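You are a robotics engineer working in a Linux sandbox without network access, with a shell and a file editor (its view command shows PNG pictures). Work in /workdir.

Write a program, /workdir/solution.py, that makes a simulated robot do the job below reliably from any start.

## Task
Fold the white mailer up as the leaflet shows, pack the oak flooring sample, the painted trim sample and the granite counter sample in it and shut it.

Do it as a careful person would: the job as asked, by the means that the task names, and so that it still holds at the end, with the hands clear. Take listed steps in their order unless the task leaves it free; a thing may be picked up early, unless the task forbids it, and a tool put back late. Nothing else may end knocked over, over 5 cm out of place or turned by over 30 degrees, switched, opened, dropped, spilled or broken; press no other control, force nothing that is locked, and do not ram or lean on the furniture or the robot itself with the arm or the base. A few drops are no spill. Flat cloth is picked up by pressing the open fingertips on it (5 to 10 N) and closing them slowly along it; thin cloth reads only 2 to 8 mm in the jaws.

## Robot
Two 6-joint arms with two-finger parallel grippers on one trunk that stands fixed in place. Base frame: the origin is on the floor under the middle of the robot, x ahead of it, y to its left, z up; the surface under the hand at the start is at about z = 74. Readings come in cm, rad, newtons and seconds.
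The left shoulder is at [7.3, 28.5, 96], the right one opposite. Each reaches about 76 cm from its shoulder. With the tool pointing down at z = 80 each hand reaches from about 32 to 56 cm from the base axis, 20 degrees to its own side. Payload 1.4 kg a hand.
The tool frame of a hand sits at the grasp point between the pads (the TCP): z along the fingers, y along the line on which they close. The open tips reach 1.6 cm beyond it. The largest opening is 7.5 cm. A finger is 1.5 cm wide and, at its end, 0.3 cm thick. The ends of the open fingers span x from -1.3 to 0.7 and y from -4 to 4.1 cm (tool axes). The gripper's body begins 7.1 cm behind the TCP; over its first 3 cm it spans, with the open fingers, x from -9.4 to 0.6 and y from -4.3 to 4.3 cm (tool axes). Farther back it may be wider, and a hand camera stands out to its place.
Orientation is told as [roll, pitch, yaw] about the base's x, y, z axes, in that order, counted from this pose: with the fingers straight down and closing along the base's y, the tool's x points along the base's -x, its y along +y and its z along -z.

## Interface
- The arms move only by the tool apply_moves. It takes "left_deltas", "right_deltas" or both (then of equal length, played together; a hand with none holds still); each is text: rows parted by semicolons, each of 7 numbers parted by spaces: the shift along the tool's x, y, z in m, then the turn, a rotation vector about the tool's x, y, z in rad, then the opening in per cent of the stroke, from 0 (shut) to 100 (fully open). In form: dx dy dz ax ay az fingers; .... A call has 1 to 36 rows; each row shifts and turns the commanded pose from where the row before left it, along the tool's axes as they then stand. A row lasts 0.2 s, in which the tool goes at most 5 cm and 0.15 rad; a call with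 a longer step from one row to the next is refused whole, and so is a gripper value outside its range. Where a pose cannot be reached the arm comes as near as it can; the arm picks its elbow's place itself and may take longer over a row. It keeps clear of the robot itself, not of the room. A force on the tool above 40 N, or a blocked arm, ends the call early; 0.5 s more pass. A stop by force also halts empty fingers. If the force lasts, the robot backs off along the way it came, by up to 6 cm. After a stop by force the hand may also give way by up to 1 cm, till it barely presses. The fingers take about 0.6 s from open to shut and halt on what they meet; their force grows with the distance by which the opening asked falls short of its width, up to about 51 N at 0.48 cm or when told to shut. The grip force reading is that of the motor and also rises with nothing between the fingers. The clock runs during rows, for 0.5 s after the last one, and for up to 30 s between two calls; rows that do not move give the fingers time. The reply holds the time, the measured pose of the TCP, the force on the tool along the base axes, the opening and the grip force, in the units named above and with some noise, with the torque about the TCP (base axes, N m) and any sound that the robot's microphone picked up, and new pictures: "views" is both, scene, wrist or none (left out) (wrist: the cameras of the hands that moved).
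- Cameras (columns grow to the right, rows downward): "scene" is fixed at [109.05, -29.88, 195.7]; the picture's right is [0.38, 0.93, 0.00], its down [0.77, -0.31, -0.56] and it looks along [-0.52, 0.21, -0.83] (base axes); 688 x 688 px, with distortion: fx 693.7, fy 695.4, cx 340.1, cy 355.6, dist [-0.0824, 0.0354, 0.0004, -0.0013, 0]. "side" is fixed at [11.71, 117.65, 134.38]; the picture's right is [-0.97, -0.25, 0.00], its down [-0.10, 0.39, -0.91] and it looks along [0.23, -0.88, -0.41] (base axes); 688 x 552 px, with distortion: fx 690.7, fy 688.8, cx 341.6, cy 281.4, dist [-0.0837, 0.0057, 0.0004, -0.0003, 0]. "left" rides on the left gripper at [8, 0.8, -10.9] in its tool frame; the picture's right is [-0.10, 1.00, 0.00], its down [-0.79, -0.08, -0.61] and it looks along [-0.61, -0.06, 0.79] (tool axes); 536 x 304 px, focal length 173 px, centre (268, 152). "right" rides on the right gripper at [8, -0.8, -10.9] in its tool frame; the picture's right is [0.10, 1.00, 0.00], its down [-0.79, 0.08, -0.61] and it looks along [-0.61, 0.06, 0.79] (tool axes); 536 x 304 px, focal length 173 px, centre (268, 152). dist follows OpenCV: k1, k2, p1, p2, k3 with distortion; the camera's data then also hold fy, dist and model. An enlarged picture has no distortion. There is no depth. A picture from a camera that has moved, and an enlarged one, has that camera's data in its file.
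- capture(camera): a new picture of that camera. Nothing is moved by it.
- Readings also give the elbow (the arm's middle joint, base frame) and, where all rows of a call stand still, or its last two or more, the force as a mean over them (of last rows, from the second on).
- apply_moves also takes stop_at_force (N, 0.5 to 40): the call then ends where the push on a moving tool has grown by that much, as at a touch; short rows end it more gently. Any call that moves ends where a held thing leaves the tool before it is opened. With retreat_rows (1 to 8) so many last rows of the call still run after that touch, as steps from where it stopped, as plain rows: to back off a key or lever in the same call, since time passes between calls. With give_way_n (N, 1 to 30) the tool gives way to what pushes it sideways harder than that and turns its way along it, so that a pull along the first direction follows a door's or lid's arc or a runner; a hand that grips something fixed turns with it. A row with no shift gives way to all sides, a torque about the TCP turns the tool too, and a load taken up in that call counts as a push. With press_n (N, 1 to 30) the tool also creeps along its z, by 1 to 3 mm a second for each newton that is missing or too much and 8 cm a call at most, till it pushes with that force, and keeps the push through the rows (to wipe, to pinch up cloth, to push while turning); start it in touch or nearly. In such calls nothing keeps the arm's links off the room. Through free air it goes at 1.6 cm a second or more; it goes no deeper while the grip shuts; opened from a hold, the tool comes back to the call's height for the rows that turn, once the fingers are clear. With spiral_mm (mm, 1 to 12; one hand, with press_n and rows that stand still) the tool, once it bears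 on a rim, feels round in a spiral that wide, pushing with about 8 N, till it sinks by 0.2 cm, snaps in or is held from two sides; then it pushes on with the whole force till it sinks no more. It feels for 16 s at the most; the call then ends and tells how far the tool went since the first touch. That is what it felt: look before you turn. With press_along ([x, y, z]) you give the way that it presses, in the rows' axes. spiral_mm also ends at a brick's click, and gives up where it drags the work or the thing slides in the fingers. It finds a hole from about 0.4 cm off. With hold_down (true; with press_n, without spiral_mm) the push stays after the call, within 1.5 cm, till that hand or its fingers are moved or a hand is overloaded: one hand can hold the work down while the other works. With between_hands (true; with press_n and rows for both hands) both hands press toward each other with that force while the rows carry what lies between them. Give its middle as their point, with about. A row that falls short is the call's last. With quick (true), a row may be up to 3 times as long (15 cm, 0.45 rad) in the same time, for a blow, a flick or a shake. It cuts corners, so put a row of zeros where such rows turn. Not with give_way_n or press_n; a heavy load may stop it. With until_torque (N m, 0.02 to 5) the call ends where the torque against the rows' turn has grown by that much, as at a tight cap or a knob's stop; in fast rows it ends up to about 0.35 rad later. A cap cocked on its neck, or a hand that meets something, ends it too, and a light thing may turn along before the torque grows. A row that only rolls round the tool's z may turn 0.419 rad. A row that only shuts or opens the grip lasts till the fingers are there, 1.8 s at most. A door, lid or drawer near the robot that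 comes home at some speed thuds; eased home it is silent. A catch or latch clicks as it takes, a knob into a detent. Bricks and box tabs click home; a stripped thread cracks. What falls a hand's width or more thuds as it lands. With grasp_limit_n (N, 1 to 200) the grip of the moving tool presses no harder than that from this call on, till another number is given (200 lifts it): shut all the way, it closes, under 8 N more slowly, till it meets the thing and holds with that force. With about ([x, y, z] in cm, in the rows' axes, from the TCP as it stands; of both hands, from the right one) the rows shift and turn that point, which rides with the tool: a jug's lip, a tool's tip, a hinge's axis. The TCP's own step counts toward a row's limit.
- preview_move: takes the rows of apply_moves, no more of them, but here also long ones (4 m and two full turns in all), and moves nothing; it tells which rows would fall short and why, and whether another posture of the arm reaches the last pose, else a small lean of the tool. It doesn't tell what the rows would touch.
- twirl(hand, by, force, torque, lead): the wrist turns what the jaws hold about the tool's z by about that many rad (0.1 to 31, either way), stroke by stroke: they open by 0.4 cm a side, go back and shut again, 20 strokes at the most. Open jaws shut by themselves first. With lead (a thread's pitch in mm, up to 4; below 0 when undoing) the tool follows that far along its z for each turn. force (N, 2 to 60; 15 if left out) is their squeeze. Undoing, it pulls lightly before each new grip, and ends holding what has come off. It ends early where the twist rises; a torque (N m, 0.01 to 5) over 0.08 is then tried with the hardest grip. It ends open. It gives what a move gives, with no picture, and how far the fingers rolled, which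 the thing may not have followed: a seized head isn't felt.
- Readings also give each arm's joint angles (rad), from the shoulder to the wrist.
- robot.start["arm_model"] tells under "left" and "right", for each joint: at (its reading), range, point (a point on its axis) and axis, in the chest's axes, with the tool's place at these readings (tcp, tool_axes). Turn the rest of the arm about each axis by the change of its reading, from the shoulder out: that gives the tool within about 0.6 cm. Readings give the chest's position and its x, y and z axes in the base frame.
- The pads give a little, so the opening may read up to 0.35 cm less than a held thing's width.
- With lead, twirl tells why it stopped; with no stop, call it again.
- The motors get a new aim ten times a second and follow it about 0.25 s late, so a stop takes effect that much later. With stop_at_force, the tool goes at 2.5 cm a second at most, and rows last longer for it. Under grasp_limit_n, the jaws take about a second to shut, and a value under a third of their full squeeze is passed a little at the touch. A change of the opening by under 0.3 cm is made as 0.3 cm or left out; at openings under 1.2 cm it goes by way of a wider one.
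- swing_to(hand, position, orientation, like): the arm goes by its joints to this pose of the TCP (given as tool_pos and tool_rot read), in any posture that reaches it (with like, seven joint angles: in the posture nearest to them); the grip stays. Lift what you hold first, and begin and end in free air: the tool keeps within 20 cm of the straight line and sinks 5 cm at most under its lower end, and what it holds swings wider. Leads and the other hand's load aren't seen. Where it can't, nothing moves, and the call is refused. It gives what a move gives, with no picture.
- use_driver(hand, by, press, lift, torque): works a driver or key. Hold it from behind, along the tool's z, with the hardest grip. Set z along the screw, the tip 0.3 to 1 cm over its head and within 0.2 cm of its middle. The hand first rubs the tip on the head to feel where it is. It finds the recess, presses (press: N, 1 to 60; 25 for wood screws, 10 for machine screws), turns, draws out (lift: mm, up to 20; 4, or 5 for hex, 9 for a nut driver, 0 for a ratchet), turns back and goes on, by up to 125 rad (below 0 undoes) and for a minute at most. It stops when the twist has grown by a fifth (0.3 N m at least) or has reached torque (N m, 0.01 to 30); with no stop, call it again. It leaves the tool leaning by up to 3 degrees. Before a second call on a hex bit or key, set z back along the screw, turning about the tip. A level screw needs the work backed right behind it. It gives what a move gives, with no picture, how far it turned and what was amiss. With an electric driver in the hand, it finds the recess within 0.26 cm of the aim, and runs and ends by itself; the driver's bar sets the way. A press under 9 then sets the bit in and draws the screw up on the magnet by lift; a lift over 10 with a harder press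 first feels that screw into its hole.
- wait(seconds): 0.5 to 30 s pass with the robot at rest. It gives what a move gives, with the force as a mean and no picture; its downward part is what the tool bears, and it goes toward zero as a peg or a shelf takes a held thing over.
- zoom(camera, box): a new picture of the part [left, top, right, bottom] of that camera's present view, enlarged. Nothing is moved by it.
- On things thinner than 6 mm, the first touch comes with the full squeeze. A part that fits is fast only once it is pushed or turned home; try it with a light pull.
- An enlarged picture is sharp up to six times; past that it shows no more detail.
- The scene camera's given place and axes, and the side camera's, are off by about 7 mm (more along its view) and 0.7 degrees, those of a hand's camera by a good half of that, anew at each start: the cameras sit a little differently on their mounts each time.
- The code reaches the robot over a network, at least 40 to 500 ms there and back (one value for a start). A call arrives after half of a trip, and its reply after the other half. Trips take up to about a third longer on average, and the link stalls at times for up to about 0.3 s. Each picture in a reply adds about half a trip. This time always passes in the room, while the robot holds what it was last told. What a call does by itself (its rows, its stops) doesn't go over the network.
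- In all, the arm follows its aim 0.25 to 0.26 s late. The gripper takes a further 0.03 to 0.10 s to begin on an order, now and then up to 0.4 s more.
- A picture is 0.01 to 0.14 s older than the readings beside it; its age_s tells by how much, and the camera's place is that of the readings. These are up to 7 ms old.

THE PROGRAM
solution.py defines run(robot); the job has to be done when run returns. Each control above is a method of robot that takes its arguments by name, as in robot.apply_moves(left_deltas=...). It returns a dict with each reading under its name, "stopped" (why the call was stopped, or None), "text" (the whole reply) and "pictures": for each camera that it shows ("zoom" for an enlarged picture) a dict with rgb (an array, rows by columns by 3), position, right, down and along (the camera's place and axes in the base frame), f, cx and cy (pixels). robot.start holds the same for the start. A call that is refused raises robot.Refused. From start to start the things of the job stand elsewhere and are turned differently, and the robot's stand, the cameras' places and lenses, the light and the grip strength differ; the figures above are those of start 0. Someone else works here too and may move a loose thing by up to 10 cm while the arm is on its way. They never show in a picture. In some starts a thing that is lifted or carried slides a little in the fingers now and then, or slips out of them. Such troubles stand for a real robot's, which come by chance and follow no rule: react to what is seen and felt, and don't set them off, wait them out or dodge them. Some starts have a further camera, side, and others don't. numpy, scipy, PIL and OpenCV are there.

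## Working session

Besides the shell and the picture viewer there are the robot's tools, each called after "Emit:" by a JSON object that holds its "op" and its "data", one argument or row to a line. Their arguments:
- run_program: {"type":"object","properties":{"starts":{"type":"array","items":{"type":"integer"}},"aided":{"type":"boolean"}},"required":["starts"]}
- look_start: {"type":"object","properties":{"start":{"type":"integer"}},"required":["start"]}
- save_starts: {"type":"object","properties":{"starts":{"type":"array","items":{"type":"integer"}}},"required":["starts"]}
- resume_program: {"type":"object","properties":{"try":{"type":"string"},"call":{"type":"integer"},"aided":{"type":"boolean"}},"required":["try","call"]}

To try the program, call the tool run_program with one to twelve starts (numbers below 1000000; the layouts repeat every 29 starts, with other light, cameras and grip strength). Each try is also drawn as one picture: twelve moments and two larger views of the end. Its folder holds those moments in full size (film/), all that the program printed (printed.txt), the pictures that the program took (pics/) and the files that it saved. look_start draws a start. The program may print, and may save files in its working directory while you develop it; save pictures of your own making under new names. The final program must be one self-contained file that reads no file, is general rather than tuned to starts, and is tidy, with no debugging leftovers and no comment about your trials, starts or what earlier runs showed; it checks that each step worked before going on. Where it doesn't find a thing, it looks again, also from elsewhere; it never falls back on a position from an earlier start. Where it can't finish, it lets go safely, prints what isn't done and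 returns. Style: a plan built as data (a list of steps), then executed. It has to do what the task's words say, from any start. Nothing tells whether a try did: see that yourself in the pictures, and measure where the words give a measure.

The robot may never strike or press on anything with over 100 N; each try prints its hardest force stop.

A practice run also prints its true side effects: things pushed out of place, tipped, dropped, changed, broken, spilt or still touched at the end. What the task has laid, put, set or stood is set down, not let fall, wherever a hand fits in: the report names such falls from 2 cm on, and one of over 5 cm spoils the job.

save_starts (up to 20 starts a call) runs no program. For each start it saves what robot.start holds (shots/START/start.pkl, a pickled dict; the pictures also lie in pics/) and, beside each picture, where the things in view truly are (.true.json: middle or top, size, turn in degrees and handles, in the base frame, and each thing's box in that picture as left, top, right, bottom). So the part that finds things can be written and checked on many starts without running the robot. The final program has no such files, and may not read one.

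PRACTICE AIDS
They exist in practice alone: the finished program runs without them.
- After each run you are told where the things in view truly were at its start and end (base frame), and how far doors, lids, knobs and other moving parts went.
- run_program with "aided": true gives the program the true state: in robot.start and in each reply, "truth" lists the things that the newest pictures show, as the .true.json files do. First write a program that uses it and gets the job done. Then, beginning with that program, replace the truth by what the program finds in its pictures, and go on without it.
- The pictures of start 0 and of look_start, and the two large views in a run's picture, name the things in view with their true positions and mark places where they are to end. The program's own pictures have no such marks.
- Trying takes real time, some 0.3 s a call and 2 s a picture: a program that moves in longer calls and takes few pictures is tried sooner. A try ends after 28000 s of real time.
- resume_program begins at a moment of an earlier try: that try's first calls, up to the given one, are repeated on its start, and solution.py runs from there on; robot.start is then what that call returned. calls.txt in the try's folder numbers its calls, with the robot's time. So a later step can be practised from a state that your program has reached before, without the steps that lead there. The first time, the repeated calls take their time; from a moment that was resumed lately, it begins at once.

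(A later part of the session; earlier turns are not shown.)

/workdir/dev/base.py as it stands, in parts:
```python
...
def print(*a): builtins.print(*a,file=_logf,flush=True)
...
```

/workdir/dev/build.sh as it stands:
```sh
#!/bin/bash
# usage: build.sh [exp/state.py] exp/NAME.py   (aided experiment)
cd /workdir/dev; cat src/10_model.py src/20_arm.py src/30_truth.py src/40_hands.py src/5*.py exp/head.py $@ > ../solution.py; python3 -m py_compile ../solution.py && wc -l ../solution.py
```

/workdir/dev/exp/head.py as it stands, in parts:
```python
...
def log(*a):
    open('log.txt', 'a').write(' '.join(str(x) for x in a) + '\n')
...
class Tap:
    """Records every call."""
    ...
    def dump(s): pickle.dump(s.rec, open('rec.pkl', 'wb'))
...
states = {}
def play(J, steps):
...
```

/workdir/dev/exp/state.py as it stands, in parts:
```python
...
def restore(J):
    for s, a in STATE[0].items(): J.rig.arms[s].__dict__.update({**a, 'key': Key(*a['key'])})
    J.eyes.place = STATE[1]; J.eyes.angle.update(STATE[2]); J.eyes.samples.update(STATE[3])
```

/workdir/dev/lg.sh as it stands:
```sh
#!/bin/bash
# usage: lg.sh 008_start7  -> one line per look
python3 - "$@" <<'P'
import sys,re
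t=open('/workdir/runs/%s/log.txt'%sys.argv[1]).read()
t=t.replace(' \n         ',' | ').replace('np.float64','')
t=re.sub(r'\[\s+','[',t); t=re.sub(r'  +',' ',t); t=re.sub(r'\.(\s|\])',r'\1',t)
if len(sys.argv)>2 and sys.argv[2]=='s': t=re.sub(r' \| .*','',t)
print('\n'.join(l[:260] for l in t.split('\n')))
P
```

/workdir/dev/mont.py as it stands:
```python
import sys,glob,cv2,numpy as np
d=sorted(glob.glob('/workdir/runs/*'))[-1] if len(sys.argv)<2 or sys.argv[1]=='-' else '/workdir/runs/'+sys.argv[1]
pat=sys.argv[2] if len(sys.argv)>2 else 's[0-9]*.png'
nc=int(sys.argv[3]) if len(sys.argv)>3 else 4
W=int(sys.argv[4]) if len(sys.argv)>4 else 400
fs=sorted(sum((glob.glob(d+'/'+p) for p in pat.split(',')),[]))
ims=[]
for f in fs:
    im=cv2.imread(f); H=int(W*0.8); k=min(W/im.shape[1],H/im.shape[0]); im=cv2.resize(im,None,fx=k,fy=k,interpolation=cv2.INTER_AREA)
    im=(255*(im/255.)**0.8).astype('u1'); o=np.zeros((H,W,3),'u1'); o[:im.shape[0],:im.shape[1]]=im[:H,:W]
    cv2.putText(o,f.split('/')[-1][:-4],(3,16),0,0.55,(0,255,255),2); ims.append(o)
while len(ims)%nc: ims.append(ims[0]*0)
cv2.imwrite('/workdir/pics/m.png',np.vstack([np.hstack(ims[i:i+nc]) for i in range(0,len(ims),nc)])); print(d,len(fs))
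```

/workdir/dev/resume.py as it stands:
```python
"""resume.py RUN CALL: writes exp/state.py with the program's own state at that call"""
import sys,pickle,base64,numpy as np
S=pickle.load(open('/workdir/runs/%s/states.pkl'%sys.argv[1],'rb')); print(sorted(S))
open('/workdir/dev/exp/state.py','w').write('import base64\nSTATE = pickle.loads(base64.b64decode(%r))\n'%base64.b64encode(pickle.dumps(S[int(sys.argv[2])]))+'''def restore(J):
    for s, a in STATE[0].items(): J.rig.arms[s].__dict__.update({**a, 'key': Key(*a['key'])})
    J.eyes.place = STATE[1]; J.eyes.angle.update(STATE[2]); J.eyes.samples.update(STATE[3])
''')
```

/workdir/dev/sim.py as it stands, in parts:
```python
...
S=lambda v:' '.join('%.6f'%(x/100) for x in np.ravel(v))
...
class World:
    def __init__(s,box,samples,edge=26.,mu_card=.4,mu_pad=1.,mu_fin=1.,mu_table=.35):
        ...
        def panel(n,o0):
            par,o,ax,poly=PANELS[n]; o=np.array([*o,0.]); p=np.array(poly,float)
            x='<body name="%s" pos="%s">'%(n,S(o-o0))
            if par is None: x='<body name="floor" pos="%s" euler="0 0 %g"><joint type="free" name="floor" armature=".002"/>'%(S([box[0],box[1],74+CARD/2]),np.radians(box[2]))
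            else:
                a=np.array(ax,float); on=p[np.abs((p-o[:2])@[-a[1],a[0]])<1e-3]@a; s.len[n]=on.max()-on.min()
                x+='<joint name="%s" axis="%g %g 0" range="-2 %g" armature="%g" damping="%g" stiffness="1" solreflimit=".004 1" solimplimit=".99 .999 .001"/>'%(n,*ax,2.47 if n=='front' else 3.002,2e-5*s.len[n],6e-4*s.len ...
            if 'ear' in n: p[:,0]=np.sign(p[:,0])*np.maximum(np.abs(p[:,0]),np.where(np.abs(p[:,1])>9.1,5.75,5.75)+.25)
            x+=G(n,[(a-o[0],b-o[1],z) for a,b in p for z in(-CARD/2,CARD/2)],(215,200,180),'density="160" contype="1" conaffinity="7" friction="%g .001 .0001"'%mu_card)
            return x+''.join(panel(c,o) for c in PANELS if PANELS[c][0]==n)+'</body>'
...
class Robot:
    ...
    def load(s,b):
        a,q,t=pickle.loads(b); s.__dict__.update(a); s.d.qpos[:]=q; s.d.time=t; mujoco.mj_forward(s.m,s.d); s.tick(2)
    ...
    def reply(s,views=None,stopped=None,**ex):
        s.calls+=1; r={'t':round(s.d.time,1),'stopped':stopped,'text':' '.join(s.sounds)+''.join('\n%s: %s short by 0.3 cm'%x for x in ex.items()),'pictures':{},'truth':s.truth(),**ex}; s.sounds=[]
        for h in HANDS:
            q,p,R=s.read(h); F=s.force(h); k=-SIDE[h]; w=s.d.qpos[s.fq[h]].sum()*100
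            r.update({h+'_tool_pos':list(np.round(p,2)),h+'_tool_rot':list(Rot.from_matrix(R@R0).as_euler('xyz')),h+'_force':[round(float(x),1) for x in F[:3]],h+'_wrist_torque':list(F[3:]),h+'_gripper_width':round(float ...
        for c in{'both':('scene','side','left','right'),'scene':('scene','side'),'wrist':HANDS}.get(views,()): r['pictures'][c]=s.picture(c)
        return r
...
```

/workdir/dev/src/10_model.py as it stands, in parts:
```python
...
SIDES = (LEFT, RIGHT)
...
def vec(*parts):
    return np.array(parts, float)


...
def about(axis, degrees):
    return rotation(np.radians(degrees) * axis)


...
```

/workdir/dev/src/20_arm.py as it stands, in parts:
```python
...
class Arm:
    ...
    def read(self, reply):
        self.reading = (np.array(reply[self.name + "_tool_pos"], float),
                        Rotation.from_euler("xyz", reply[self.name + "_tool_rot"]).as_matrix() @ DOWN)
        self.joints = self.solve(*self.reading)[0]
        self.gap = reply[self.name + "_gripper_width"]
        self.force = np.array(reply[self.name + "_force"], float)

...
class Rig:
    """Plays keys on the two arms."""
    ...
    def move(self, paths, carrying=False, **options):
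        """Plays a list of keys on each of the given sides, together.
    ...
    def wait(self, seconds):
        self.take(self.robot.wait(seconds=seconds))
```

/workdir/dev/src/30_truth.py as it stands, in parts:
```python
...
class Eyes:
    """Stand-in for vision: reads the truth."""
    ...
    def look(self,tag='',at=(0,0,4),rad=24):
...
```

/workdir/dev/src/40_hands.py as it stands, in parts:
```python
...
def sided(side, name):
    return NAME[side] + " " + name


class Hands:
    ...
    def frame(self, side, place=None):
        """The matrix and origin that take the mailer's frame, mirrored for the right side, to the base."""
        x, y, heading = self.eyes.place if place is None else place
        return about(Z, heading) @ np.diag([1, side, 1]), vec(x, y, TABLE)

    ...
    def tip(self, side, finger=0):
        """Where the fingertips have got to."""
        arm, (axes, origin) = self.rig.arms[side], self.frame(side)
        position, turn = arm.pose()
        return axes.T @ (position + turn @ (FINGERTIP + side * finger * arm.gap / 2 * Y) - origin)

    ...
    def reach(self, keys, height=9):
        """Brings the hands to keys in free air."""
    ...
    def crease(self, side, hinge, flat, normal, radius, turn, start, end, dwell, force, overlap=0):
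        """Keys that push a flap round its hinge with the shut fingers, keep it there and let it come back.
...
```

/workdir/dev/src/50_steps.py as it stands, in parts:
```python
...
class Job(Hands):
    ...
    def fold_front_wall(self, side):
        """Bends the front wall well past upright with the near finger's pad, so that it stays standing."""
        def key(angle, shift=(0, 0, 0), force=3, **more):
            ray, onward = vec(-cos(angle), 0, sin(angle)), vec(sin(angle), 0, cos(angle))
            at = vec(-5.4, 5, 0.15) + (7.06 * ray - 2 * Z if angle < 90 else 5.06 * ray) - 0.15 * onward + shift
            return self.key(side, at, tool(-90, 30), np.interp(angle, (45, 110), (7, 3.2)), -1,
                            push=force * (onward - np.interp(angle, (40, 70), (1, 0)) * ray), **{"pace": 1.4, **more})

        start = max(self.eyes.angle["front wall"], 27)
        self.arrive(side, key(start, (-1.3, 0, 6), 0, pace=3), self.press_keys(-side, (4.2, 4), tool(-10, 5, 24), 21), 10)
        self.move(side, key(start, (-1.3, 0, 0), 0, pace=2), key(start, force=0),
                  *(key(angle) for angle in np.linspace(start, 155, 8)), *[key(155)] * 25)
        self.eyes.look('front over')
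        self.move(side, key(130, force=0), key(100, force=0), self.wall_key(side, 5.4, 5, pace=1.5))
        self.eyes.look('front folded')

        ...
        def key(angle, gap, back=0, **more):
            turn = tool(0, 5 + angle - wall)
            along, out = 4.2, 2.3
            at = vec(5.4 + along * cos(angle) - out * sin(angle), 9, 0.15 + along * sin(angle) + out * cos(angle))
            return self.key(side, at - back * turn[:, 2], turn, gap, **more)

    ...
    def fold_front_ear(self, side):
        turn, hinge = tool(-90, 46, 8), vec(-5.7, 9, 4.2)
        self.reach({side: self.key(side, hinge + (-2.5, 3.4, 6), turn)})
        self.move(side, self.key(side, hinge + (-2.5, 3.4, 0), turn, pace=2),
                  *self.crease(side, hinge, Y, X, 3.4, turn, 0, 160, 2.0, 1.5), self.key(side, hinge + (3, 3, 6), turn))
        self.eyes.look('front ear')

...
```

Emit:
{"op": "resume_program", "data": {
  "try": "027_start25",
  "call": 133,
  "aided": true
}}

```text
start 25: the program ran to its end; ended at 222 s after 28 calls; force stops 0; side effects: sample box left side is still touched; sample box left inner is still touched; picture: runs/028_start25/film.png
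truly, at the start (base frame, cm): white mailer middle [39.4, 3.9, 74.1], turned -99.0 degrees; oak flooring sample middle [41.2, 39.4, 74.8], turned 143.0 degrees; white mailer inside top [39.8, 3.9, 74.3], turned -99.0 degrees; painted trim sample middle [52.7, -32.2, 74.8], turned 8.0 degrees; granite counter sample middle [55.7, -18.2, 74.8], turned 105.0 degrees; white mailer left front ear middle [32.4, 16.5, 74.1], turned to -0.0 degrees (shut 90.0, open 0.0); white mailer front wall middle [30.6, 5.2, 74.1], turned to 0.0 degrees (shut 90.0, open 0.0); white mailer left outer wall middle [41.3, 16.7, 74.1], turned to -0.0 degrees (shut 90.0, open 0.0); white mailer left wall top middle [41.9, 20.5, 74.1], turned to 0.0 degrees (shut 90.0, open 0.0); white mailer left inner wall middle [42.5, 24.3, 74.1], turned to 0.0 degrees (shut 90.0, open 0.0); white mailer right front ear middle [29.0, -6.0, 74.1], turned to -0.0 degrees (shut 90.0, open 0.0); white mailer left back ear middle [49.8, 13.9, 74.1], turned to 0.0 degrees (shut 90.0, open 0.0); white mailer back wall middle [48.3, 2.6, 74.1], turned to -0.0 degrees (shut 90.0, open 0.0); white mailer right outer wall middle [37.5, -8.8, 74.1], turned to -0.0 degrees (shut 90.0, open 0.0); white mailer right wall top middle [36.9, -12.7, 74.1], turned to 0.0 degrees (shut 90.0, open 0.0); white mailer right back ear middle [46.4, -8.7, 74.1], turned to 0.0 degrees (shut 90.0, open 0.0)
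truly, at the end (base frame, cm): white mailer middle [37.6, 5.0, 79.5], turned -67.0 degrees; oak flooring sample middle [41.2, 39.4, 74.8], turned 143.0 degrees; white mailer inside top [38.0, 5.1, 79.6], turned -67.0 degrees; painted trim sample middle [52.7, -32.2, 74.8], turned 8.0 degrees; granite counter sample middle [55.7, -18.2, 74.8], turned 105.0 degrees; white mailer left outer wall middle [34.5, 12.3, 85.6], turned to 89.3 degrees (shut 90.0, open 0.0); white mailer left inner wall middle [35.3, 10.4, 85.8], turned to 105.3 degrees (shut 90.0, open 0.0); white mailer left back ear middle [38.2, 13.4, 85.8], turned to 89.3 degrees (shut 90.0, open 0.0); white mailer left wall top middle [35.0, 11.1, 89.1], turned to 51.3 degrees (shut 90.0, open 0.0); white mailer left front ear middle [31.4, 10.6, 85.7], turned to 89.4 degrees (shut 90.0, open 0.0); white mailer front wall middle [32.6, 1.8, 82.8], turned to 81.1 degrees (shut 90.0, open 0.0); white mailer right front ear middle [38.3, -6.1, 80.2], turned to 70.1 degrees (shut 90.0, open 0.0); white mailer back wall middle [43.7, 6.5, 82.8], turned to 76.9 degrees (shut 90.0, open 0.0); white mailer left lid wing middle [42.5, 14.6, 94.1], turned to 0.8 degrees (shut 90.0, open 0.0); white mailer lid middle [46.6, 5.0, 91.0], turned to -0.8 degrees (shut 90.0, open 0.0); white mailer right back ear middle [45.0, -2.4, 80.5], turned to 89.4 degrees (shut 90.0, open 0.0)
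truly, parts that move: white mailer left front ear turns from 90 (shut) to 0 (open) degrees: -0 at the start, -0 to 91.3 on the way, 89.4 at the end; white mailer front wall turns from 90 (shut) to 0 (open) degrees: 0 at the start, 0 to 91.2 on the way, 81.1 at the end; white mailer left outer wall turns from 90 (shut) to 0 (open) degrees: -0 at the start, -0 to 90.4 on the way, 89.3 at the end; white mailer left wall top turns from 90 (shut) to 0 (open) degrees: 0 at the start, 0 to 66.8 on the way, 51.3 at the end; white mailer left inner wall turns from 90 (shut) to 0 (open) degrees: 0 at the start, 0 to 123.6 on the way, 105.3 at the end; white mailer right front ear turns from 90 (shut) to 0 (open) degrees: -0 at the start, -0 to 70.1 on the way, 70.1 at the end; white mailer left back ear turns from 90 (shut) to 0 (open) degrees: 0 at the start, 0 to 90.7 on the way, 89.3 at the end; white mailer back wall turns from 90 (shut) to 0 (open) degrees: -0 at the start, -0 to 90.2 on the way, 76.9 at the end
```

```bash
cd /workdir/dev; ./lg.sh 028_start25;  python3 mont.py 028_start25 's0[0-9].png' 4 450
```

```text
== release_back_ear [] call 0
0 ear let go t199 [37.4 1.6 2 ] tilt 1 fw=81 bw=79 lid=-2 lfe=90 lbe=90 low=90 lwt=53 liw=120 rfe=70 rbe=90 rwt=9 riw=37 | l tip [1.9 8.9 2.1] gap 1.61 F [2 -2 4] r tip [5.1 -8.1 13 ] gap 2.01 F [1 -1 -2]
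== push_front_wall [-1] call 3
1 front up t205 [37.9 1.9 4 ] tilt 2 fw=91 row=-4 | l tip [1.8 8.9 2.1] gap 1.61 F [1 -1 5] r tip [-5.1 -2 7.4] gap 0.00 F [-4 0 -0]
== seat_side [1] call 6
 seat 1.7 10 grip 0.4 False
2 pushed t207 [38.7 2.6 10 ] tilt 1 fw=87 row=-2 | l tip [1.7 8.7 2.2] gap 1.58 F [1 0 9] r tip [-5.7 -2.4 7.4] gap 0.00 F [-2 -1 0]
 seat 1.7 16 grip 1.0 False
3 pushed t208 [38.9 2.8 12 ] tilt 0 fw=84 lwt=57 row=-0 | l tip [1.8 9 2.1] gap 1.58 F [0 1 15] r tip [-6 -2.4 7.4] gap 0.00 F [-2 0 1]
 seat 1.3 16 grip 2.8 False
4 pushed t210 [39.1 2.9 13 ] tilt 0 lwt=59 | l tip [1.7 9.2 2 ] gap 1.33 F [1 2 14] r tip [-6.2 -2.3 7.4] gap 0.00 F [-2 -1 0]
 seat 1.3 23 grip 1.0 False
5 pushed t211 [39.2 2.9 14 ] tilt 0 fw=81 lwt=63 liw=116 | l tip [1.6 9.5 1.8] gap 1.33 F [-0 2 24] r tip [-6.3 -2.2 7.4] gap 0.00 F [-2 -1 0]
 seat 2.2 23 grip 0.4 False
6 pushed t213 [39.2 3 14 ] tilt 0 liw=106 | l tip [1.7 9 1.9] gap 2.23 F [-2 1 22] r tip [-6.3 -2.3 7.4] gap 0.00 F [-3 -0 -0]
 seat 1.05 23 grip 3.4 False
7 pushed t214 [39.4 3.1 15 ] tilt 0 lwt=66 liw=114 | l tip [1.6 9.5 1.8] gap 1.12 F [-0 -0 24] r tip [-6.5 -2.2 7.5] gap 0.00 F [-2 -0 -0]
 seat 0.5 20 grip 35.3 False
8 pushed t215 [39.6 3.3 17 ] tilt 0 | l tip [1.8 9.3 2 ] gap 0.87 F [-1 2 21] r tip [-6.8 -2.1 7.4] gap 0.00 F [-2 -0 0]
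== leave_front_wall [-1] call 21
9 front left t220 [39.7 3.9 20 ] tilt 1 lwt=63 liw=112 | l tip [1.7 8.8 2.1] gap 1.46 F [-1 2 3] r tip [-8.9 -5.5 13.4] gap 0.00 F [5 3 0]
== release_side [1] call 23
10 side let go t222 [37.4 4.9 23 ] tilt 17 bw=77 lwt=51 liw=105 | l tip [2.3 7.1 10.5] gap 2.98 F [-1 2 -2] r tip [-7.5 -6.9 13.4] gap 0.00 F [1 1 -1]
left not locked

/workdir/runs/028_start25 10
```

View /workdir/pics/m.png

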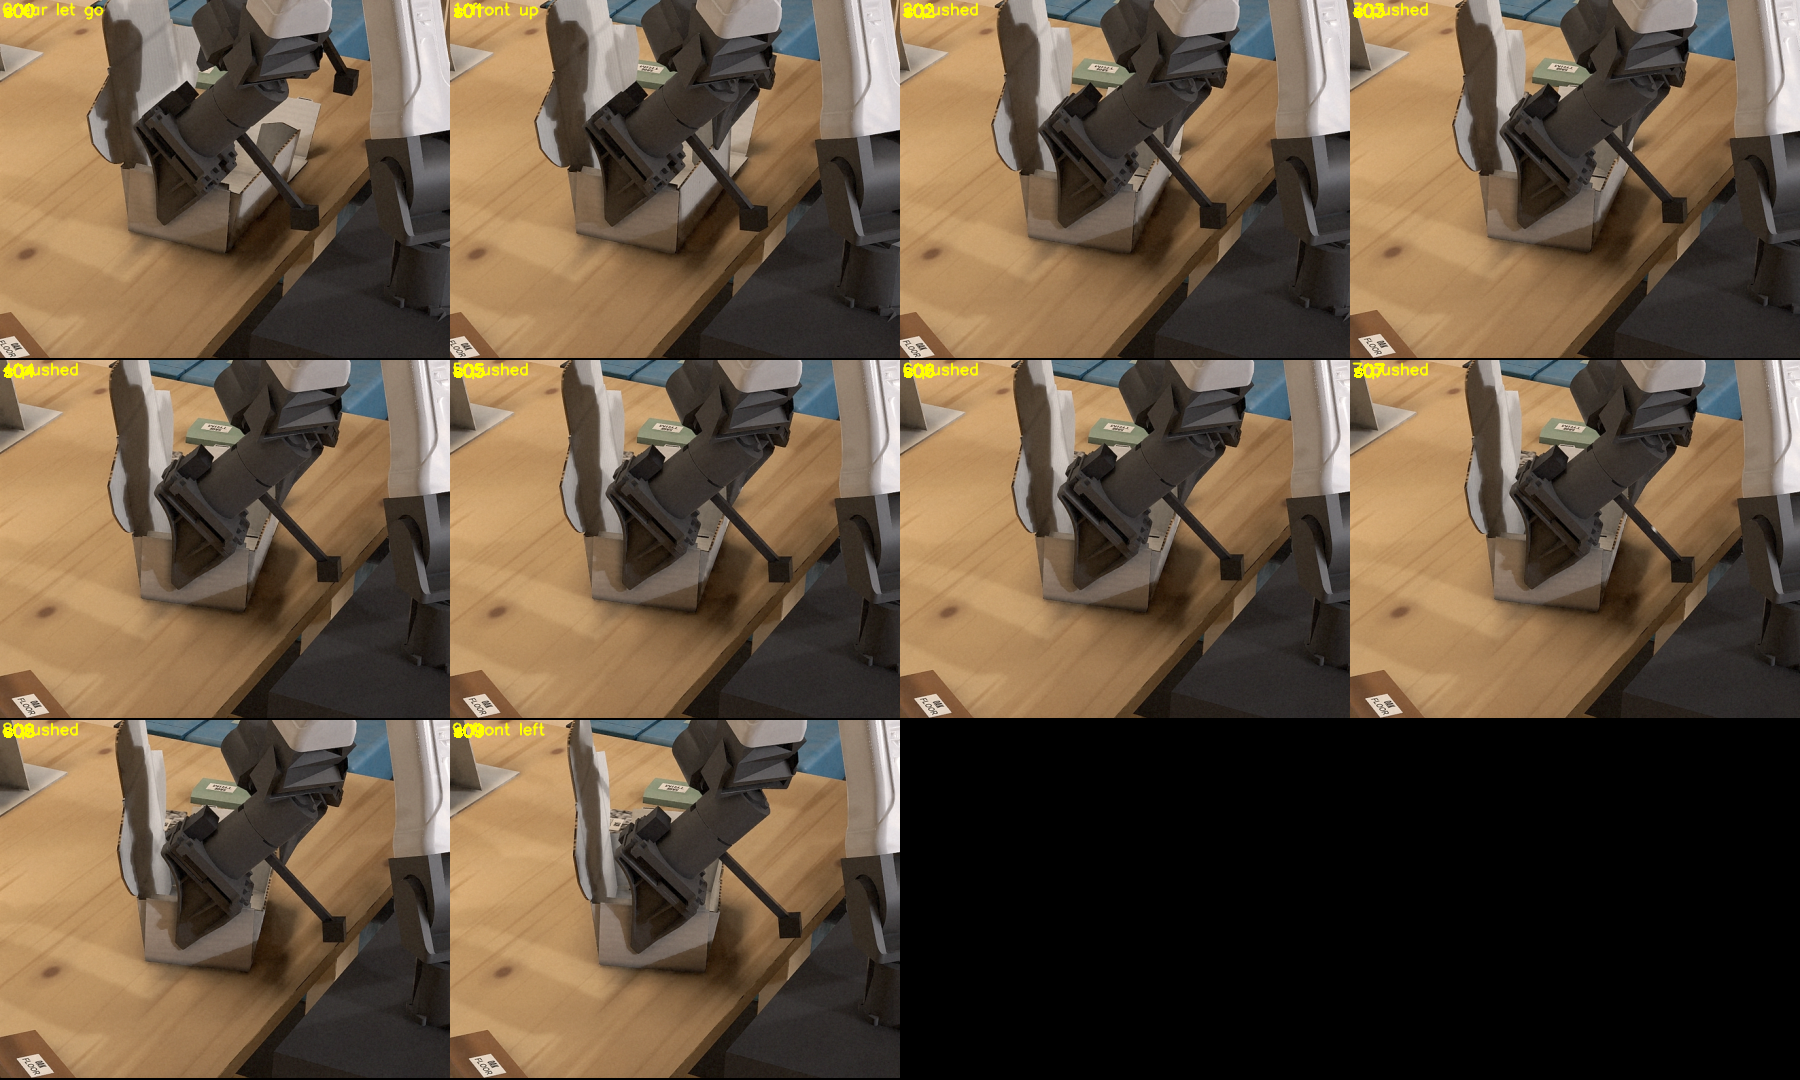

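```bash
cd /workdir/dev; ./lg.sh 023_start25 s | grep -v "^ " | cut -c1-130; cat exp/e22.py; python3 - <<'P'
import pickle,glob
for f in sorted(glob.glob('/workdir/runs/0[12][0-9]_*/rec.pkl')):
    r=pickle.load(open(f,'rb')); m={}
    for n,kw,rep,p in r:
        for t in rep.get('truth') or []:
            k=t['name'][13:]
            if k in('front wall','back wall') and t['now']>100: m.setdefault(k,set()).add(t['now'])
    if m: print(f.split('/')[3],{k:sorted(v) for k,v in m.items()})
P
```

```text
start 25 [39.4 3.9 -9 ]
== slide_to [array([37., 2., 0])] call 0
0 slid t9 [37.8 2.2 -2 ] tilt 0
== lift_back_ear [1] call 5
1 ear lifted t23 [37.8 2.2 -2 ] tilt 0 lbe=45
== fold_back_ear [1] call 12
2 ear folded t32 [37.8 2.2 -2 ] tilt 0 lbe=90
== lift_inner_wall [1] call 17
3 inner lifted t43 [37.7 2.2 -2 ] tilt 0 lwt=11 liw=40
== lift_back_ear [-1] call 23
4 ear lifted t57 [37.7 2.2 -2 ] tilt 0 rbe=43
== fold_back_ear [-1] call 30
5 ear folded t66 [37.7 2.2 -2 ] tilt 0 rbe=90
== lift_inner_wall [-1] call 35
6 inner lifted t77 [37.7 2.4 -2 ] tilt 0 riw=44
== take_inner_wall [-1] call 41
7 flap gripped t82 [37.7 2.4 -2 ] tilt 0 rwt=10 riw=46
== crease_front_wall [-1] call 46
8 tipped t91 [43.5 2.7 5 ] tilt 68 rfe=5 row=-18 rwt=14 riw=68
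9 front creased t96 [39.3 2.4 -4 ] tilt 1 rfe=1 row=-3 rwt=9 riw=37
== fold_front_wall [1] call 53
10 front over t111 [39.3 2.4 -4 ] tilt 0 fw=139 lfe=-8 rfe=-8 row=-0
11 front folded t113 [39.3 2.4 -4 ] tilt 0 fw=81 lfe=-1 rfe=-1
== hold_front_wall [1] call 62
12 wall held t116 [39.3 2.4 -3 ] tilt 0 fw=89
== fold_front_ear [-1] call 66
13 front ear t128 [39.4 2.5 -3 ] tilt 0 rfe=88
== hold_front_wall [-1] call 71
14 wall held t134 [39.3 2.5 -3 ] tilt 0 rfe=72
== release_front_wall [1] call 76
15 released t137 [39.3 2.5 -3 ] tilt 0
== fold_front_ear [1] call 80
16 front ear t146 [39.5 2.3 -5 ] tilt 0 lfe=91
== raise_back_wall [] call 85
17 over ear t150 [39.5 2.3 -5 ] tilt 0
18 back half t156 [39.2 2.5 -3 ] tilt 0 fw=91 bw=47 lbe=89
19 released t158 [39.2 2.5 -3 ] tilt 0 fw=81 rfe=70
20 over ear t163 [39.2 2.5 -3 ] tilt 0
21 both t166 [39 2.3 -3 ] tilt 0
22 carried t168 [37.7 1.6 0 ] tilt 0
23 left off t173 [37.7 1.6 -1 ] tilt 0
24 back held t176 [37.8 1.6 -2 ] tilt 1 bw=90
== raise_side [1] call 114
25 outer up t184 [37.8 1.6 -2 ] tilt 1 liw=105
== raise_side [1] call 119
26 outer up t194 [37.7 1.5 -2 ] tilt 1 low=-2
== raise_side [1] call 124
27 outer up t204 [37.7 1.5 -2 ] tilt 1
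GAVE UP

def run(robot):
    rig = Rig(Tap(robot)); J = Job(rig, Eyes(rig)); s = which(J.eyes.place); log('start', s, J.eyes.place); A = J.eyes.angle
    goal = vec(*{24: (37, 1, 0), 25: (37, 2, 0), 9: (39, -2, 0), 7: (36, -7, 0), 2: (34.3, -9.7, 0), 13: (36, -2, 0), 28: (36, -6, 0), 0: (35, -11, 2), 6: (38, -3, 0)}[s])
    plan = [('slide_to', goal, lambda: np.linalg.norm((J.eyes.place - goal) * [1, .5, .25]) < 1.0)]
    for d in SIDES:
        plan += [('lift_back_ear', d, lambda d=d: A[sided(d, 'back ear')] > 26), ('fold_back_ear', d, lambda d=d: A[sided(d, 'back ear')] > 70), ('lift_inner_wall', d, lambda d=d: J.inner_rise(d) > 25 or A[sided(d, 'inner wall')] > 12)]
    plan += [('take_inner_wall', -1), ('crease_front_wall', -1), ('fold_front_wall', 1, lambda: A['front wall'] > 72), ('hold_front_wall', 1), ('fold_front_ear', -1), ('hold_front_wall', -1), ('release_front_wall', 1), ('fold_front_ear', 1), ('raise_back_wall',)]
    plan += [('raise_side', 1, lambda: A['left outer wall'] > 60), ('roll_side', 1), ('seat_side', 1), ('release_back_ear',)]
    if not play(J, plan): return
    if not J.locked[1] and not play(J, [('push_front_wall', -1), ('seat_side', 1), ('leave_front_wall', -1)]): return
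    if not J.locked[1]:
        play(J, [('release_side', 1)])
        return log('left not locked')
    if not play(J, [('raise_side', -1, lambda: A['right outer wall'] > 60), ('roll_side', -1), ('seat_side', -1), ('carry', SIDES, vec(38, 0, 0)), ('release_side', 1), ('release_side', -1)]): return
    if min(A['left outer wall'], A['right outer wall']) < 80: return log('sides not locked')
    plan = [('pack', n, i) for i, n in enumerate(('oak flooring sample', 'painted trim sample', 'granite counter sample'))]
    plan += [('fold_tuck',), ('fold_wing', 1), ('release_lid',), ('fold_wing', -1), ('release_wings',), ('shut_lid',)]
    play(J, plan)
017_start9 {'front wall': [140.4]}
018_start24 {'front wall': [116.9]}
018_start25 {'front wall': [117.4, 117.6]}
023_start2 {'front wall': [138.6, 138.7]}
023_start25 {'front wall': [138.9, 139.0]}
023_start9 {'front wall': [138.7, 138.8]}
```

```bash
cd /workdir/dev; python3 - <<'P'
p='src/50_steps.py'; t=open(p).read()
t=t.replace('''*(key(angle) for angle in np.linspace(start, 155, 8)), *[key(155)] * 25)
        self.eyes.look('front over')
''','''*(key(angle) for angle in np.linspace(start, 145, 8)), *[key(145)] * 3)
        self.eyes.look('front over')
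        for force in (6, 10, 14, 18, 22, 26):
            self.move(side, *[key(145)._replace(push=force * self.frame(side)[0] @ vec(0.3, 0, -0.95))] * 4)
            log('    force', force, [(t['name'][13:], t['now']) for t in self.rig.reply.get('truth') or [] if 'front' in t['name']])
            self.eyes.look('front over')
            if self.eyes.angle['front wall'] > 156: break
        self.rig.wait(4)
        self.move(side, key(145))
''')
open(p,'w').write(t)
P
cat > exp/e25.py <<'P'
def run(robot):
    rig = Rig(Tap(robot)); J = Job(rig, Eyes(rig)); restore(J); A = J.eyes.angle
    play(J, [('fold_front_wall', 1)])
P
python3 resume.py 023_start25 53; ./build.sh exp/state.py exp/e25.py;  RES=023_start25:53 N=200 python3 pre.py 26 | head -24
```

```text
[0, 5, 12, 17, 23, 30, 35, 41, 46, 53, 62, 66, 71, 76, 80, 85, 114, 119, 124]
847 ../solution.py
== fold_front_wall [1] call 0
0 front over   t10 [39.3  2.4 -4. ] tilt 0 lbe=90 lwt=11 liw=22 rbe=89 rwt=9 riw=20 
    force 6 [('front wall', np.float64(-0.2090588049713)), ('left front ear', np.float64(0.6363913511876104)), ('right front ear', np.float64(1.2365046412258371))]
1 front over   t12 [39.3  2.4 -4. ] tilt 0  
    force 10 [('front wall', np.float64(-0.13315425985865928)), ('left front ear', np.float64(0.6363201895567341)), ('right front ear', np.float64(1.2365674121431658))]
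2 front over   t14 [39.3  2.4 -4. ] tilt 0  
    force 14 [('front wall', np.float64(-0.18902413497803158)), ('left front ear', np.float64(0.6364208460887206)), ('right front ear', np.float64(1.2364204923650572))]
3 front over   t16 [39.3  2.4 -4. ] tilt 0  
    force 18 [('front wall', np.float64(-0.19845015196564542)), ('left front ear', np.float64(0.6363643918399525)), ('right front ear', np.float64(1.2363717962469214))]
4 front over   t17 [39.3  2.4 -4. ] tilt 0  
    force 22 [('front wall', np.float64(-0.18589248104993883)), ('left front ear', np.float64(0.6363530424621198)), ('right front ear', np.float64(1.2363827888213716))]
5 front over   t19 [39.3  2.4 -4. ] tilt 0  
    force 26 [('front wall', np.float64(-0.16105376291311282)), ('left front ear', np.float64(0.6364636855361799)), ('right front ear', np.float64(1.2363856889603089))]
6 front over   t21 [39.3  2.4 -4.1] tilt 0  
7 front folded t28 [39.3  2.4 -4.1] tilt 0  
{'hh': (3.8, 'lpbase', 'rrail', 12.9)}
```

Emit:
{"op": "resume_program", "data": {
  "try": "023_start25",
  "call": 53,
  "aided": true
}}

```text
start 25: the program ran to its end; ended at 124 s after 23 calls; force stops 0; side effects: sample box is still touched; picture: runs/029_start25/film.png
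truly, at the start (base frame, cm): white mailer middle [39.4, 3.9, 74.1], turned -99.0 degrees; oak flooring sample middle [41.2, 39.4, 74.8], turned 143.0 degrees; white mailer inside top [39.8, 3.9, 74.3], turned -99.0 degrees; painted trim sample middle [52.7, -32.2, 74.8], turned 8.0 degrees; granite counter sample middle [55.7, -18.2, 74.8], turned 105.0 degrees; white mailer left front ear middle [32.4, 16.5, 74.1], turned to -0.0 degrees (shut 90.0, open 0.0); white mailer front wall middle [30.6, 5.2, 74.1], turned to 0.0 degrees (shut 90.0, open 0.0); white mailer left outer wall middle [41.3, 16.7, 74.1], turned to -0.0 degrees (shut 90.0, open 0.0); white mailer left wall top middle [41.9, 20.5, 74.1], turned to 0.0 degrees (shut 90.0, open 0.0); white mailer left inner wall middle [42.5, 24.3, 74.1], turned to 0.0 degrees (shut 90.0, open 0.0); white mailer right front ear middle [29.0, -6.0, 74.1], turned to -0.0 degrees (shut 90.0, open 0.0); white mailer left back ear middle [49.8, 13.9, 74.1], turned to 0.0 degrees (shut 90.0, open 0.0); white mailer back wall middle [48.3, 2.6, 74.1], turned to -0.0 degrees (shut 90.0, open 0.0); white mailer right outer wall middle [37.5, -8.8, 74.1], turned to -0.0 degrees (shut 90.0, open 0.0); white mailer right wall top middle [36.9, -12.7, 74.1], turned to 0.0 degrees (shut 90.0, open 0.0); white mailer right back ear middle [46.4, -8.7, 74.1], turned to 0.0 degrees (shut 90.0, open 0.0)
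truly, at the end (base frame, cm): white mailer middle [39.3, 2.4, 74.1], turned -94.0 degrees; oak flooring sample middle [41.2, 39.4, 74.8], turned 143.0 degrees; white mailer inside top [39.7, 2.4, 74.3], turned -94.0 degrees; painted trim sample middle [52.7, -32.2, 74.8], turned 8.0 degrees; granite counter sample middle [55.7, -18.2, 74.8], turned 105.0 degrees; white mailer left front ear middle [33.3, 13.6, 77.7], turned to -42.6 degrees (shut 90.0, open 0.0); white mailer right back ear middle [47.6, -7.1, 76.6], turned to 89.5 degrees (shut 90.0, open 0.0); white mailer back wall middle [48.3, 1.9, 74.1], turned to -0.0 degrees (shut 90.0, open 0.0); white mailer front wall middle [34.3, 2.7, 77.7], turned to 95.4 degrees (shut 90.0, open 0.0); white mailer right outer wall middle [38.5, -10.5, 74.1], turned to -0.0 degrees (shut 90.0, open 0.0); white mailer left outer wall middle [40.1, 15.3, 74.1], turned to -0.0 degrees (shut 90.0, open 0.0); white mailer right front ear middle [32.0, -7.9, 77.7], turned to -42.6 degrees (shut 90.0, open 0.0); white mailer right wall top middle [38.3, -14.3, 74.2], turned to 9.2 degrees (shut 90.0, open 0.0); white mailer left wall top middle [40.4, 19.2, 74.2], turned to 10.8 degrees (shut 90.0, open 0.0); white mailer left inner wall middle [40.5, 21.7, 77.0], turned to 39.8 degrees (shut 90.0, open 0.0); white mailer left back ear middle [48.7, 10.8, 76.6], turned to 90.2 degrees (shut 90.0, open 0.0)
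truly, parts that move: white mailer left front ear turns from 90 (shut) to 0 (open) degrees: -0 at the start, -76.8 to 0.7 on the way, -42.6 at the end; white mailer front wall turns from 90 (shut) to 0 (open) degrees: 0 at the start, 0 to 160.9 on the way, 95.4 at the end; white mailer left outer wall turns from 90 (shut) to 0 (open) degrees: -0 at the start, -0.1 to 0.8 on the way, -0 at the end; white mailer left wall top turns from 90 (shut) to 0 (open) degrees: 0 at the start, 0 to 10.8 on the way, 10.8 at the end; white mailer left inner wall turns from 90 (shut) to 0 (open) degrees: 0 at the start, 0 to 40.1 on the way, 39.8 at the end; white mailer right front ear turns from 90 (shut) to 0 (open) degrees: -0 at the start, -76.8 to 5.2 on the way, -42.6 at the end; white mailer left back ear turns from 90 (shut) to 0 (open) degrees: 0 at the start, 0 to 90.8 on the way, 90.2 at the end; white mailer back wall turns from 90 (shut) to 0 (open) degrees: -0 at the start, -0.2 to 0.5 on the way, -0 at the end
```

```bash
cd /workdir/dev; ./lg.sh 029_start25;  python3 mont.py 029_start25 's0[0-9].png' 3 560
```

```text
== fold_front_wall [1] call 0
0 front over t106 [39.3 2.4 -4 ] tilt 0 fw=136 lfe=-3 lbe=90 lwt=11 liw=40 rfe=-3 rbe=90 rwt=9 riw=37 | l tip [0 4.9 3.9] gap 3.22 F [-5 1 5] r tip [3.7 -4.4 -0.2] gap 0.00 F [2 1 22]
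 force 6 [('front wall', 137.7), ('left front ear', -5.5), ('right front ear', -5.5)]
1 front over t108 [39.3 2.4 -4 ] tilt 0 fw=138 lfe=-6 rfe=-6 | l tip [0.1 4.9 3.7] gap 3.22 F [-2 -0 7] r tip [3.7 -4.4 -0.2] gap 0.00 F [0 0 22]
 force 10 [('left front ear', -13.0), ('front wall', 141.4), ('right front ear', -13.0)]
2 front over t110 [39.3 2.4 -4 ] tilt 0 fw=141 lfe=-13 rfe=-13 | l tip [0.3 5 3.4] gap 3.22 F [-2 1 11] r tip [3.7 -4.4 -0.2] gap 0.00 F [1 0 22]
 force 14 [('left front ear', -19.4), ('front wall', 143.8), ('right front ear', -19.4)]
3 front over t111 [39.3 2.4 -4 ] tilt 0 fw=144 lfe=-19 rfe=-19 | l tip [0.4 5 3.3] gap 3.22 F [-2 -0 14] r tip [3.7 -4.3 -0.2] gap 0.00 F [2 0 23]
 force 18 [('left front ear', -27.7), ('front wall', 146.9), ('right front ear', -27.7)]
4 front over t113 [39.3 2.4 -4 ] tilt 0 fw=147 lfe=-28 rfe=-28 | l tip [0.5 5 3 ] gap 3.22 F [-3 0 16] r tip [3.7 -4.3 -0.2] gap 0.00 F [2 -1 22]
 force 22 [('left front ear', -43.7), ('front wall', 151.6), ('right front ear', -43.7)]
5 front over t114 [39.3 2.4 -4 ] tilt 0 fw=152 lfe=-46 rfe=-46 | l tip [0.7 5.1 2.6] gap 3.22 F [-3 -0 17] r tip [3.7 -4.4 -0.2] gap 0.00 F [1 -1 21]
 force 26 [('left front ear', -75.8), ('front wall', 160.8), ('right front ear', -75.8)]
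6 front over t116 [39.3 2.4 -4 ] tilt 0 fw=161 lfe=-76 rfe=-76 | l tip [1.1 5.1 1.9] gap 3.22 F [-4 -0 18] r tip [3.7 -4.4 -0.2] gap 0.00 F [2 0 23]
7 front folded t124 [39.3 2.4 -4 ] tilt 0 fw=95 lfe=-43 rfe=-43 | l tip [-5.1 5.3 5.7] gap 5.02 F [3 -1 -1] r tip [3.7 -4.3 -0.2] gap 0.00 F [1 -1 22]

/workdir/runs/029_start25 8
```

View /workdir/pics/m.png

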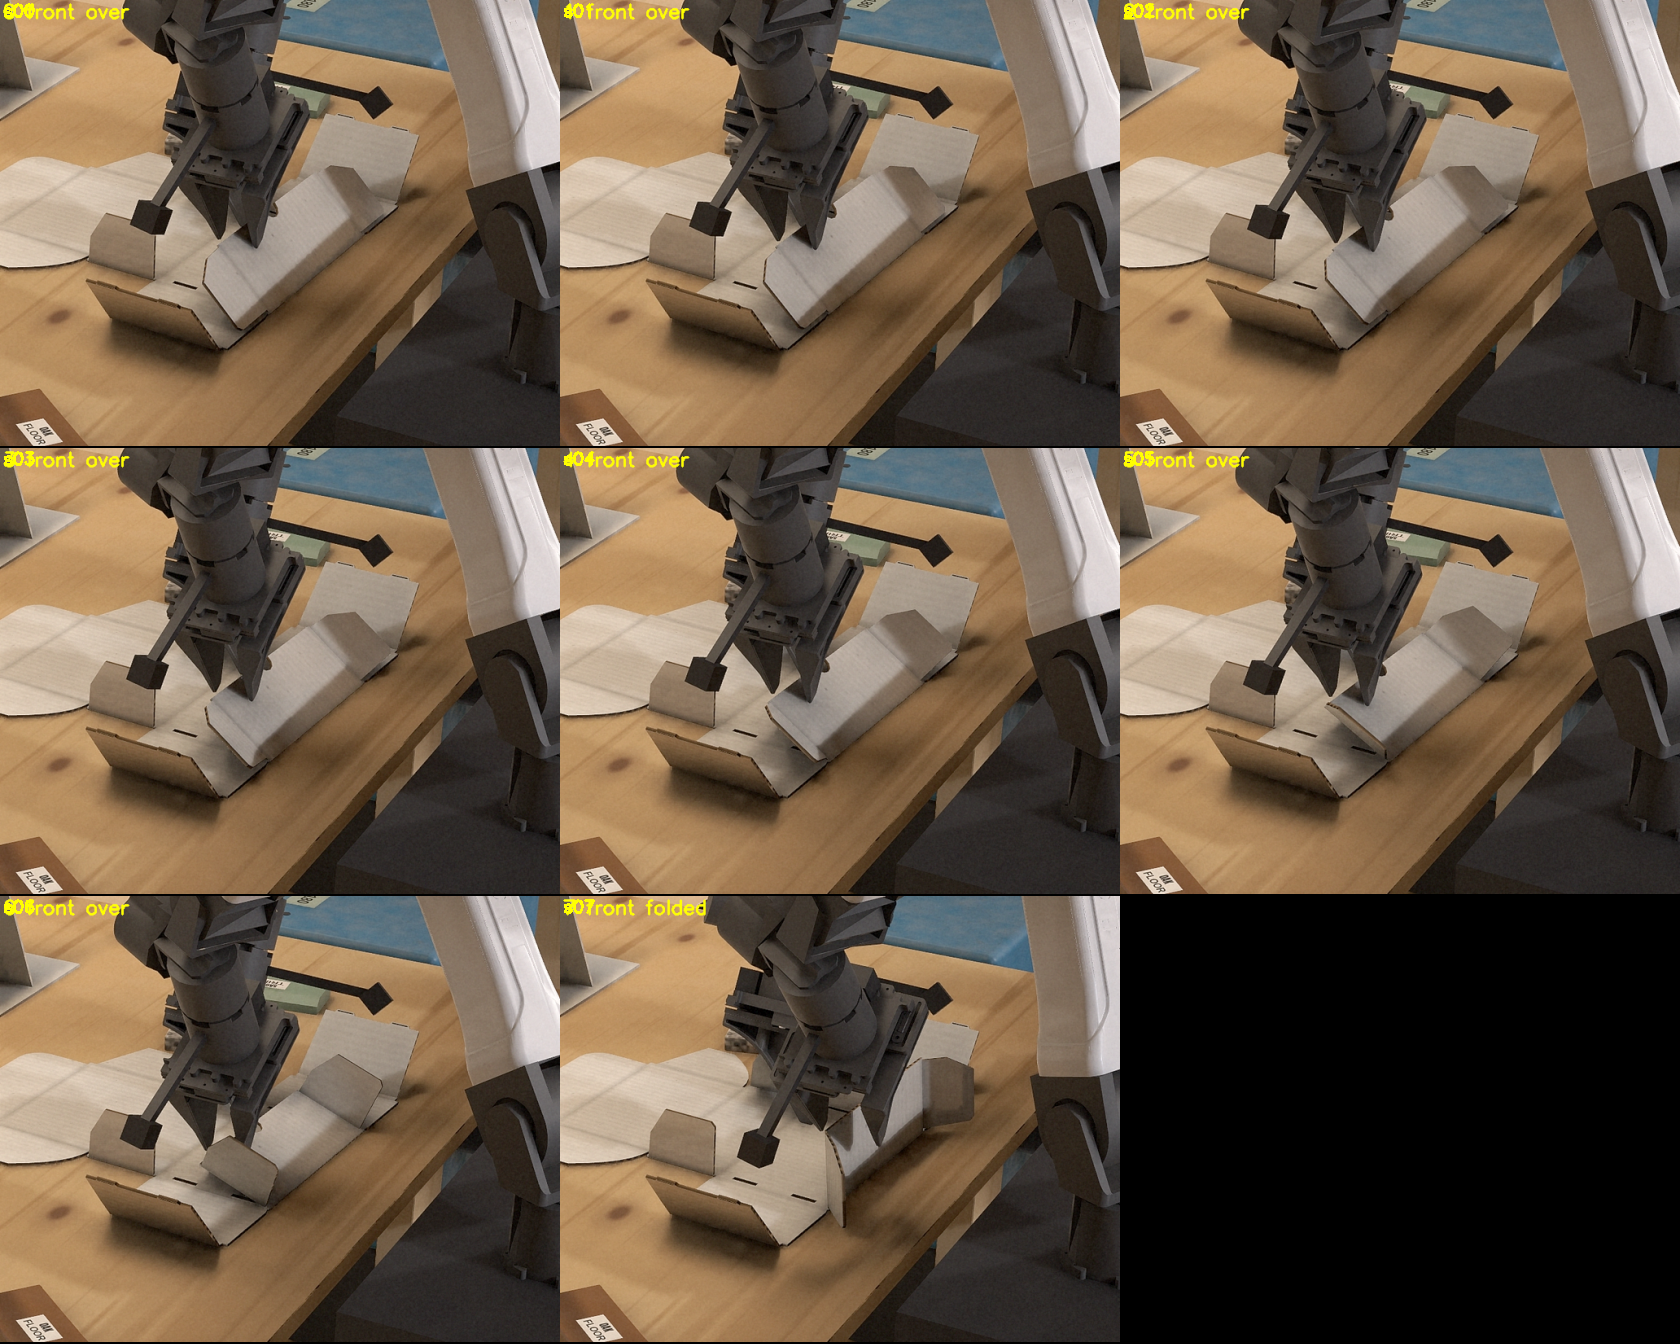

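```bash
cd /workdir/dev
python3 - <<'P'
p='src/50_steps.py'; t=open(p).read()
a=t.index("        for force in (6, 10, 14, 18, 22, 26):"); b=t.index("        self.move(side, key(130, force=0)")
t=t[:a]+'''        blocked = self.tip(side, -1)[2]
        for force in range(14, 32, 2):
            self.move(side, *[key(145)._replace(push=force * self.frame(side)[0] @ vec(0.3, 0, -0.95))] * 3)
            log('    force', force, '%.2f' % (blocked - self.tip(side, -1)[2]))
            if blocked - self.tip(side, -1)[2] > 1.1:
                break
        self.rig.wait(3)
        self.eyes.look('front over')
        self.move(side, key(145))
'''+t[b:]
t=t.replace('''        self.reach({side: self.key(side, hinge + (-2.5, 3.4, 6), turn)})
        self.move(side, self.key(side, hinge + (-2.5, 3.4, 0), turn, pace=2),
                  *self.crease(side, hinge, Y, X, 3.4, turn, 0, 160, 2.0, 1.5),''','''        start = min(0, self.eyes.angle[sided(side, "front ear")])
        behind = hinge + about(Z, -start) @ vec(-2.3, 3.4, 0)
        self.reach({side: self.key(side, behind + 6 * Z, turn)})
        self.move(side, self.key(side, behind, turn, pace=2),
                  *self.crease(side, hinge, Y, X, 3.4, turn, start, 160, 2.0, 1.5),''')
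open(p,'w').write(t)
t=open('sim.py').read().replace("2.47 if n=='front'","2.65 if n=='front'"); open('sim.py','w').write(t)
P
cat > exp/e26.py <<'P'
def run(robot):
    rig = Rig(Tap(robot)); J = Job(rig, Eyes(rig)); restore(J); A = J.eyes.angle
    plan = [('fold_front_wall', 1), ('hold_front_wall', 1), ('fold_front_ear', -1), ('hold_front_wall', -1), ('release_front_wall', 1), ('fold_front_ear', 1), ('raise_back_wall',)]
    if not play(J, plan + [('raise_side', 1), ('roll_side', 1), ('seat_side', 1)]): return
    if not J.locked[1]: return log('left not locked')
    if not play(J, [('release_back_ear',), ('raise_side', -1), ('roll_side', -1), ('seat_side', -1), ('carry', SIDES, vec(38, 0, 0)), ('release_side', 1), ('release_side', -1)]): return
    if min(A['left outer wall'], A['right outer wall']) < 80: return log('sides not locked')
    plan = [('pack', n, i) for i, n in enumerate(('oak flooring sample', 'painted trim sample', 'granite counter sample'))]
    plan += [('fold_tuck',), ('fold_wing', 1), ('release_lid',), ('fold_wing', -1), ('release_wings',), ('shut_lid',)]
    play(J, plan)
P
python3 - <<'P'
import pickle
f='/workdir/runs/023_start25/states.pkl'; S=pickle.load(open(f,'rb')); S[53][2]['front wall']=30.; pickle.dump(S,open(f,'wb'))
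P
python3 resume.py 023_start25 53; ./build.sh exp/state.py exp/e26.py;  RES=023_start25:53 N=200 python3 pre.py 26 | cut -c1-120 | (head -50; tail -1)
```

```text
[0, 5, 12, 17, 23, 30, 35, 41, 46, 53, 62, 66, 71, 76, 80, 85, 114, 119, 124]
858 ../solution.py
== fold_front_wall [1] call 0
0 front over   t10 [39.3  2.4 -4.1] tilt 0 fw=147 lbe=90 lwt=11 liw=22 rbe=89 rwt=9 riw=20 
    force 14 0.33
    force 16 0.33
    force 18 0.34
    force 20 0.34
    force 22 0.33
    force 24 0.34
    force 26 0.35
    force 28 0.35
    force 30 0.36
1 front over   t26 [39.3  2.4 -4.2] tilt 0 fw=152 
2 front folded t29 [39.3  2.4 -4.3] tilt 0 fw=91 
== hold_front_wall [1] call 21
3 wall held    t32 [39.3  2.4 -4.3] tilt 0  
== fold_front_ear [-1] call 25
4 front ear    t44 [39.4  2.6 -4.2] tilt 0 rfe=89 
== hold_front_wall [-1] call 30
5 wall held    t48 [39.4  2.6 -4.2] tilt 0  
== release_front_wall [1] call 35
6 released     t51 [39.4  2.6 -4.3] tilt 0  
== fold_front_ear [1] call 39
7 front ear    t60 [39.5  2.5 -4.9] tilt 0 lfe=90 
== raise_back_wall [] call 44
8 over ear     t65 [39.5  2.5 -4.9] tilt 0  
9 back half    t70 [39.5  2.6 -4.8] tilt 0 bw=48 
10 released     t72 [39.4  2.6 -4.9] tilt 0  
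11 over ear     t77 [39.4  2.6 -4.9] tilt 0  
12 both         t80 [39.4  2.6 -4.9] tilt 0  
13 carried      t82 [38.1  1.9 -0.2] tilt 0  
14 left off     t86 [38.   1.9 -0.1] tilt 0  
15 back held    t89 [38.   1.9 -0.2] tilt 0 bw=90 
== raise_side [1] call 73
16 outer half   t100 [38.   1.5  0.2] tilt 0 low=28 liw=9 rbe=91 
17 outer up     t104 [37.9  0.9  1.8] tilt 0 low=90 lwt=17 liw=40 rbe=94 
== roll_side [1] call 82
18 inner down   t107 [37.9  0.9  1.8] tilt 0 lwt=21 liw=108 
19 clamped      t110 [37.8  1.   1.6] tilt 0 lwt=42 liw=127 
== seat_side [1] call 90
20 pushed       t111 [37.8  1.   1.5] tilt 0 lwt=46 liw=124 
21 pushed       t113 [37.8  1.   1.5] tilt 0 lwt=49 liw=121 
22 pushed       t114 [37.8  1.   1.4] tilt 0 lwt=45 liw=128 
23 pushed       t116 [37.8  1.   1.3] tilt 0 lwt=48 liw=126 
24 pushed       t118 [37.8  1.   1.2] tilt 0 lwt=75 liw=93 
   call 101 a click
25 pushed       t119 [37.8  1.   1.1] tilt 0 lwt=79 liw=98 
== release_back_ear [] call 103
26 ear let go   t123 [37.8  1.   1.2] tilt 0 rbe=90 
== raise_side [-1] call 105
27 outer half   t135 [37.8  1.   1.5] tilt 0 lid=-3 liw=101 row=13 rwt=14 riw=23 
{'hh': (3.9, 'lpbase', 'rrail', 10.8)}
```

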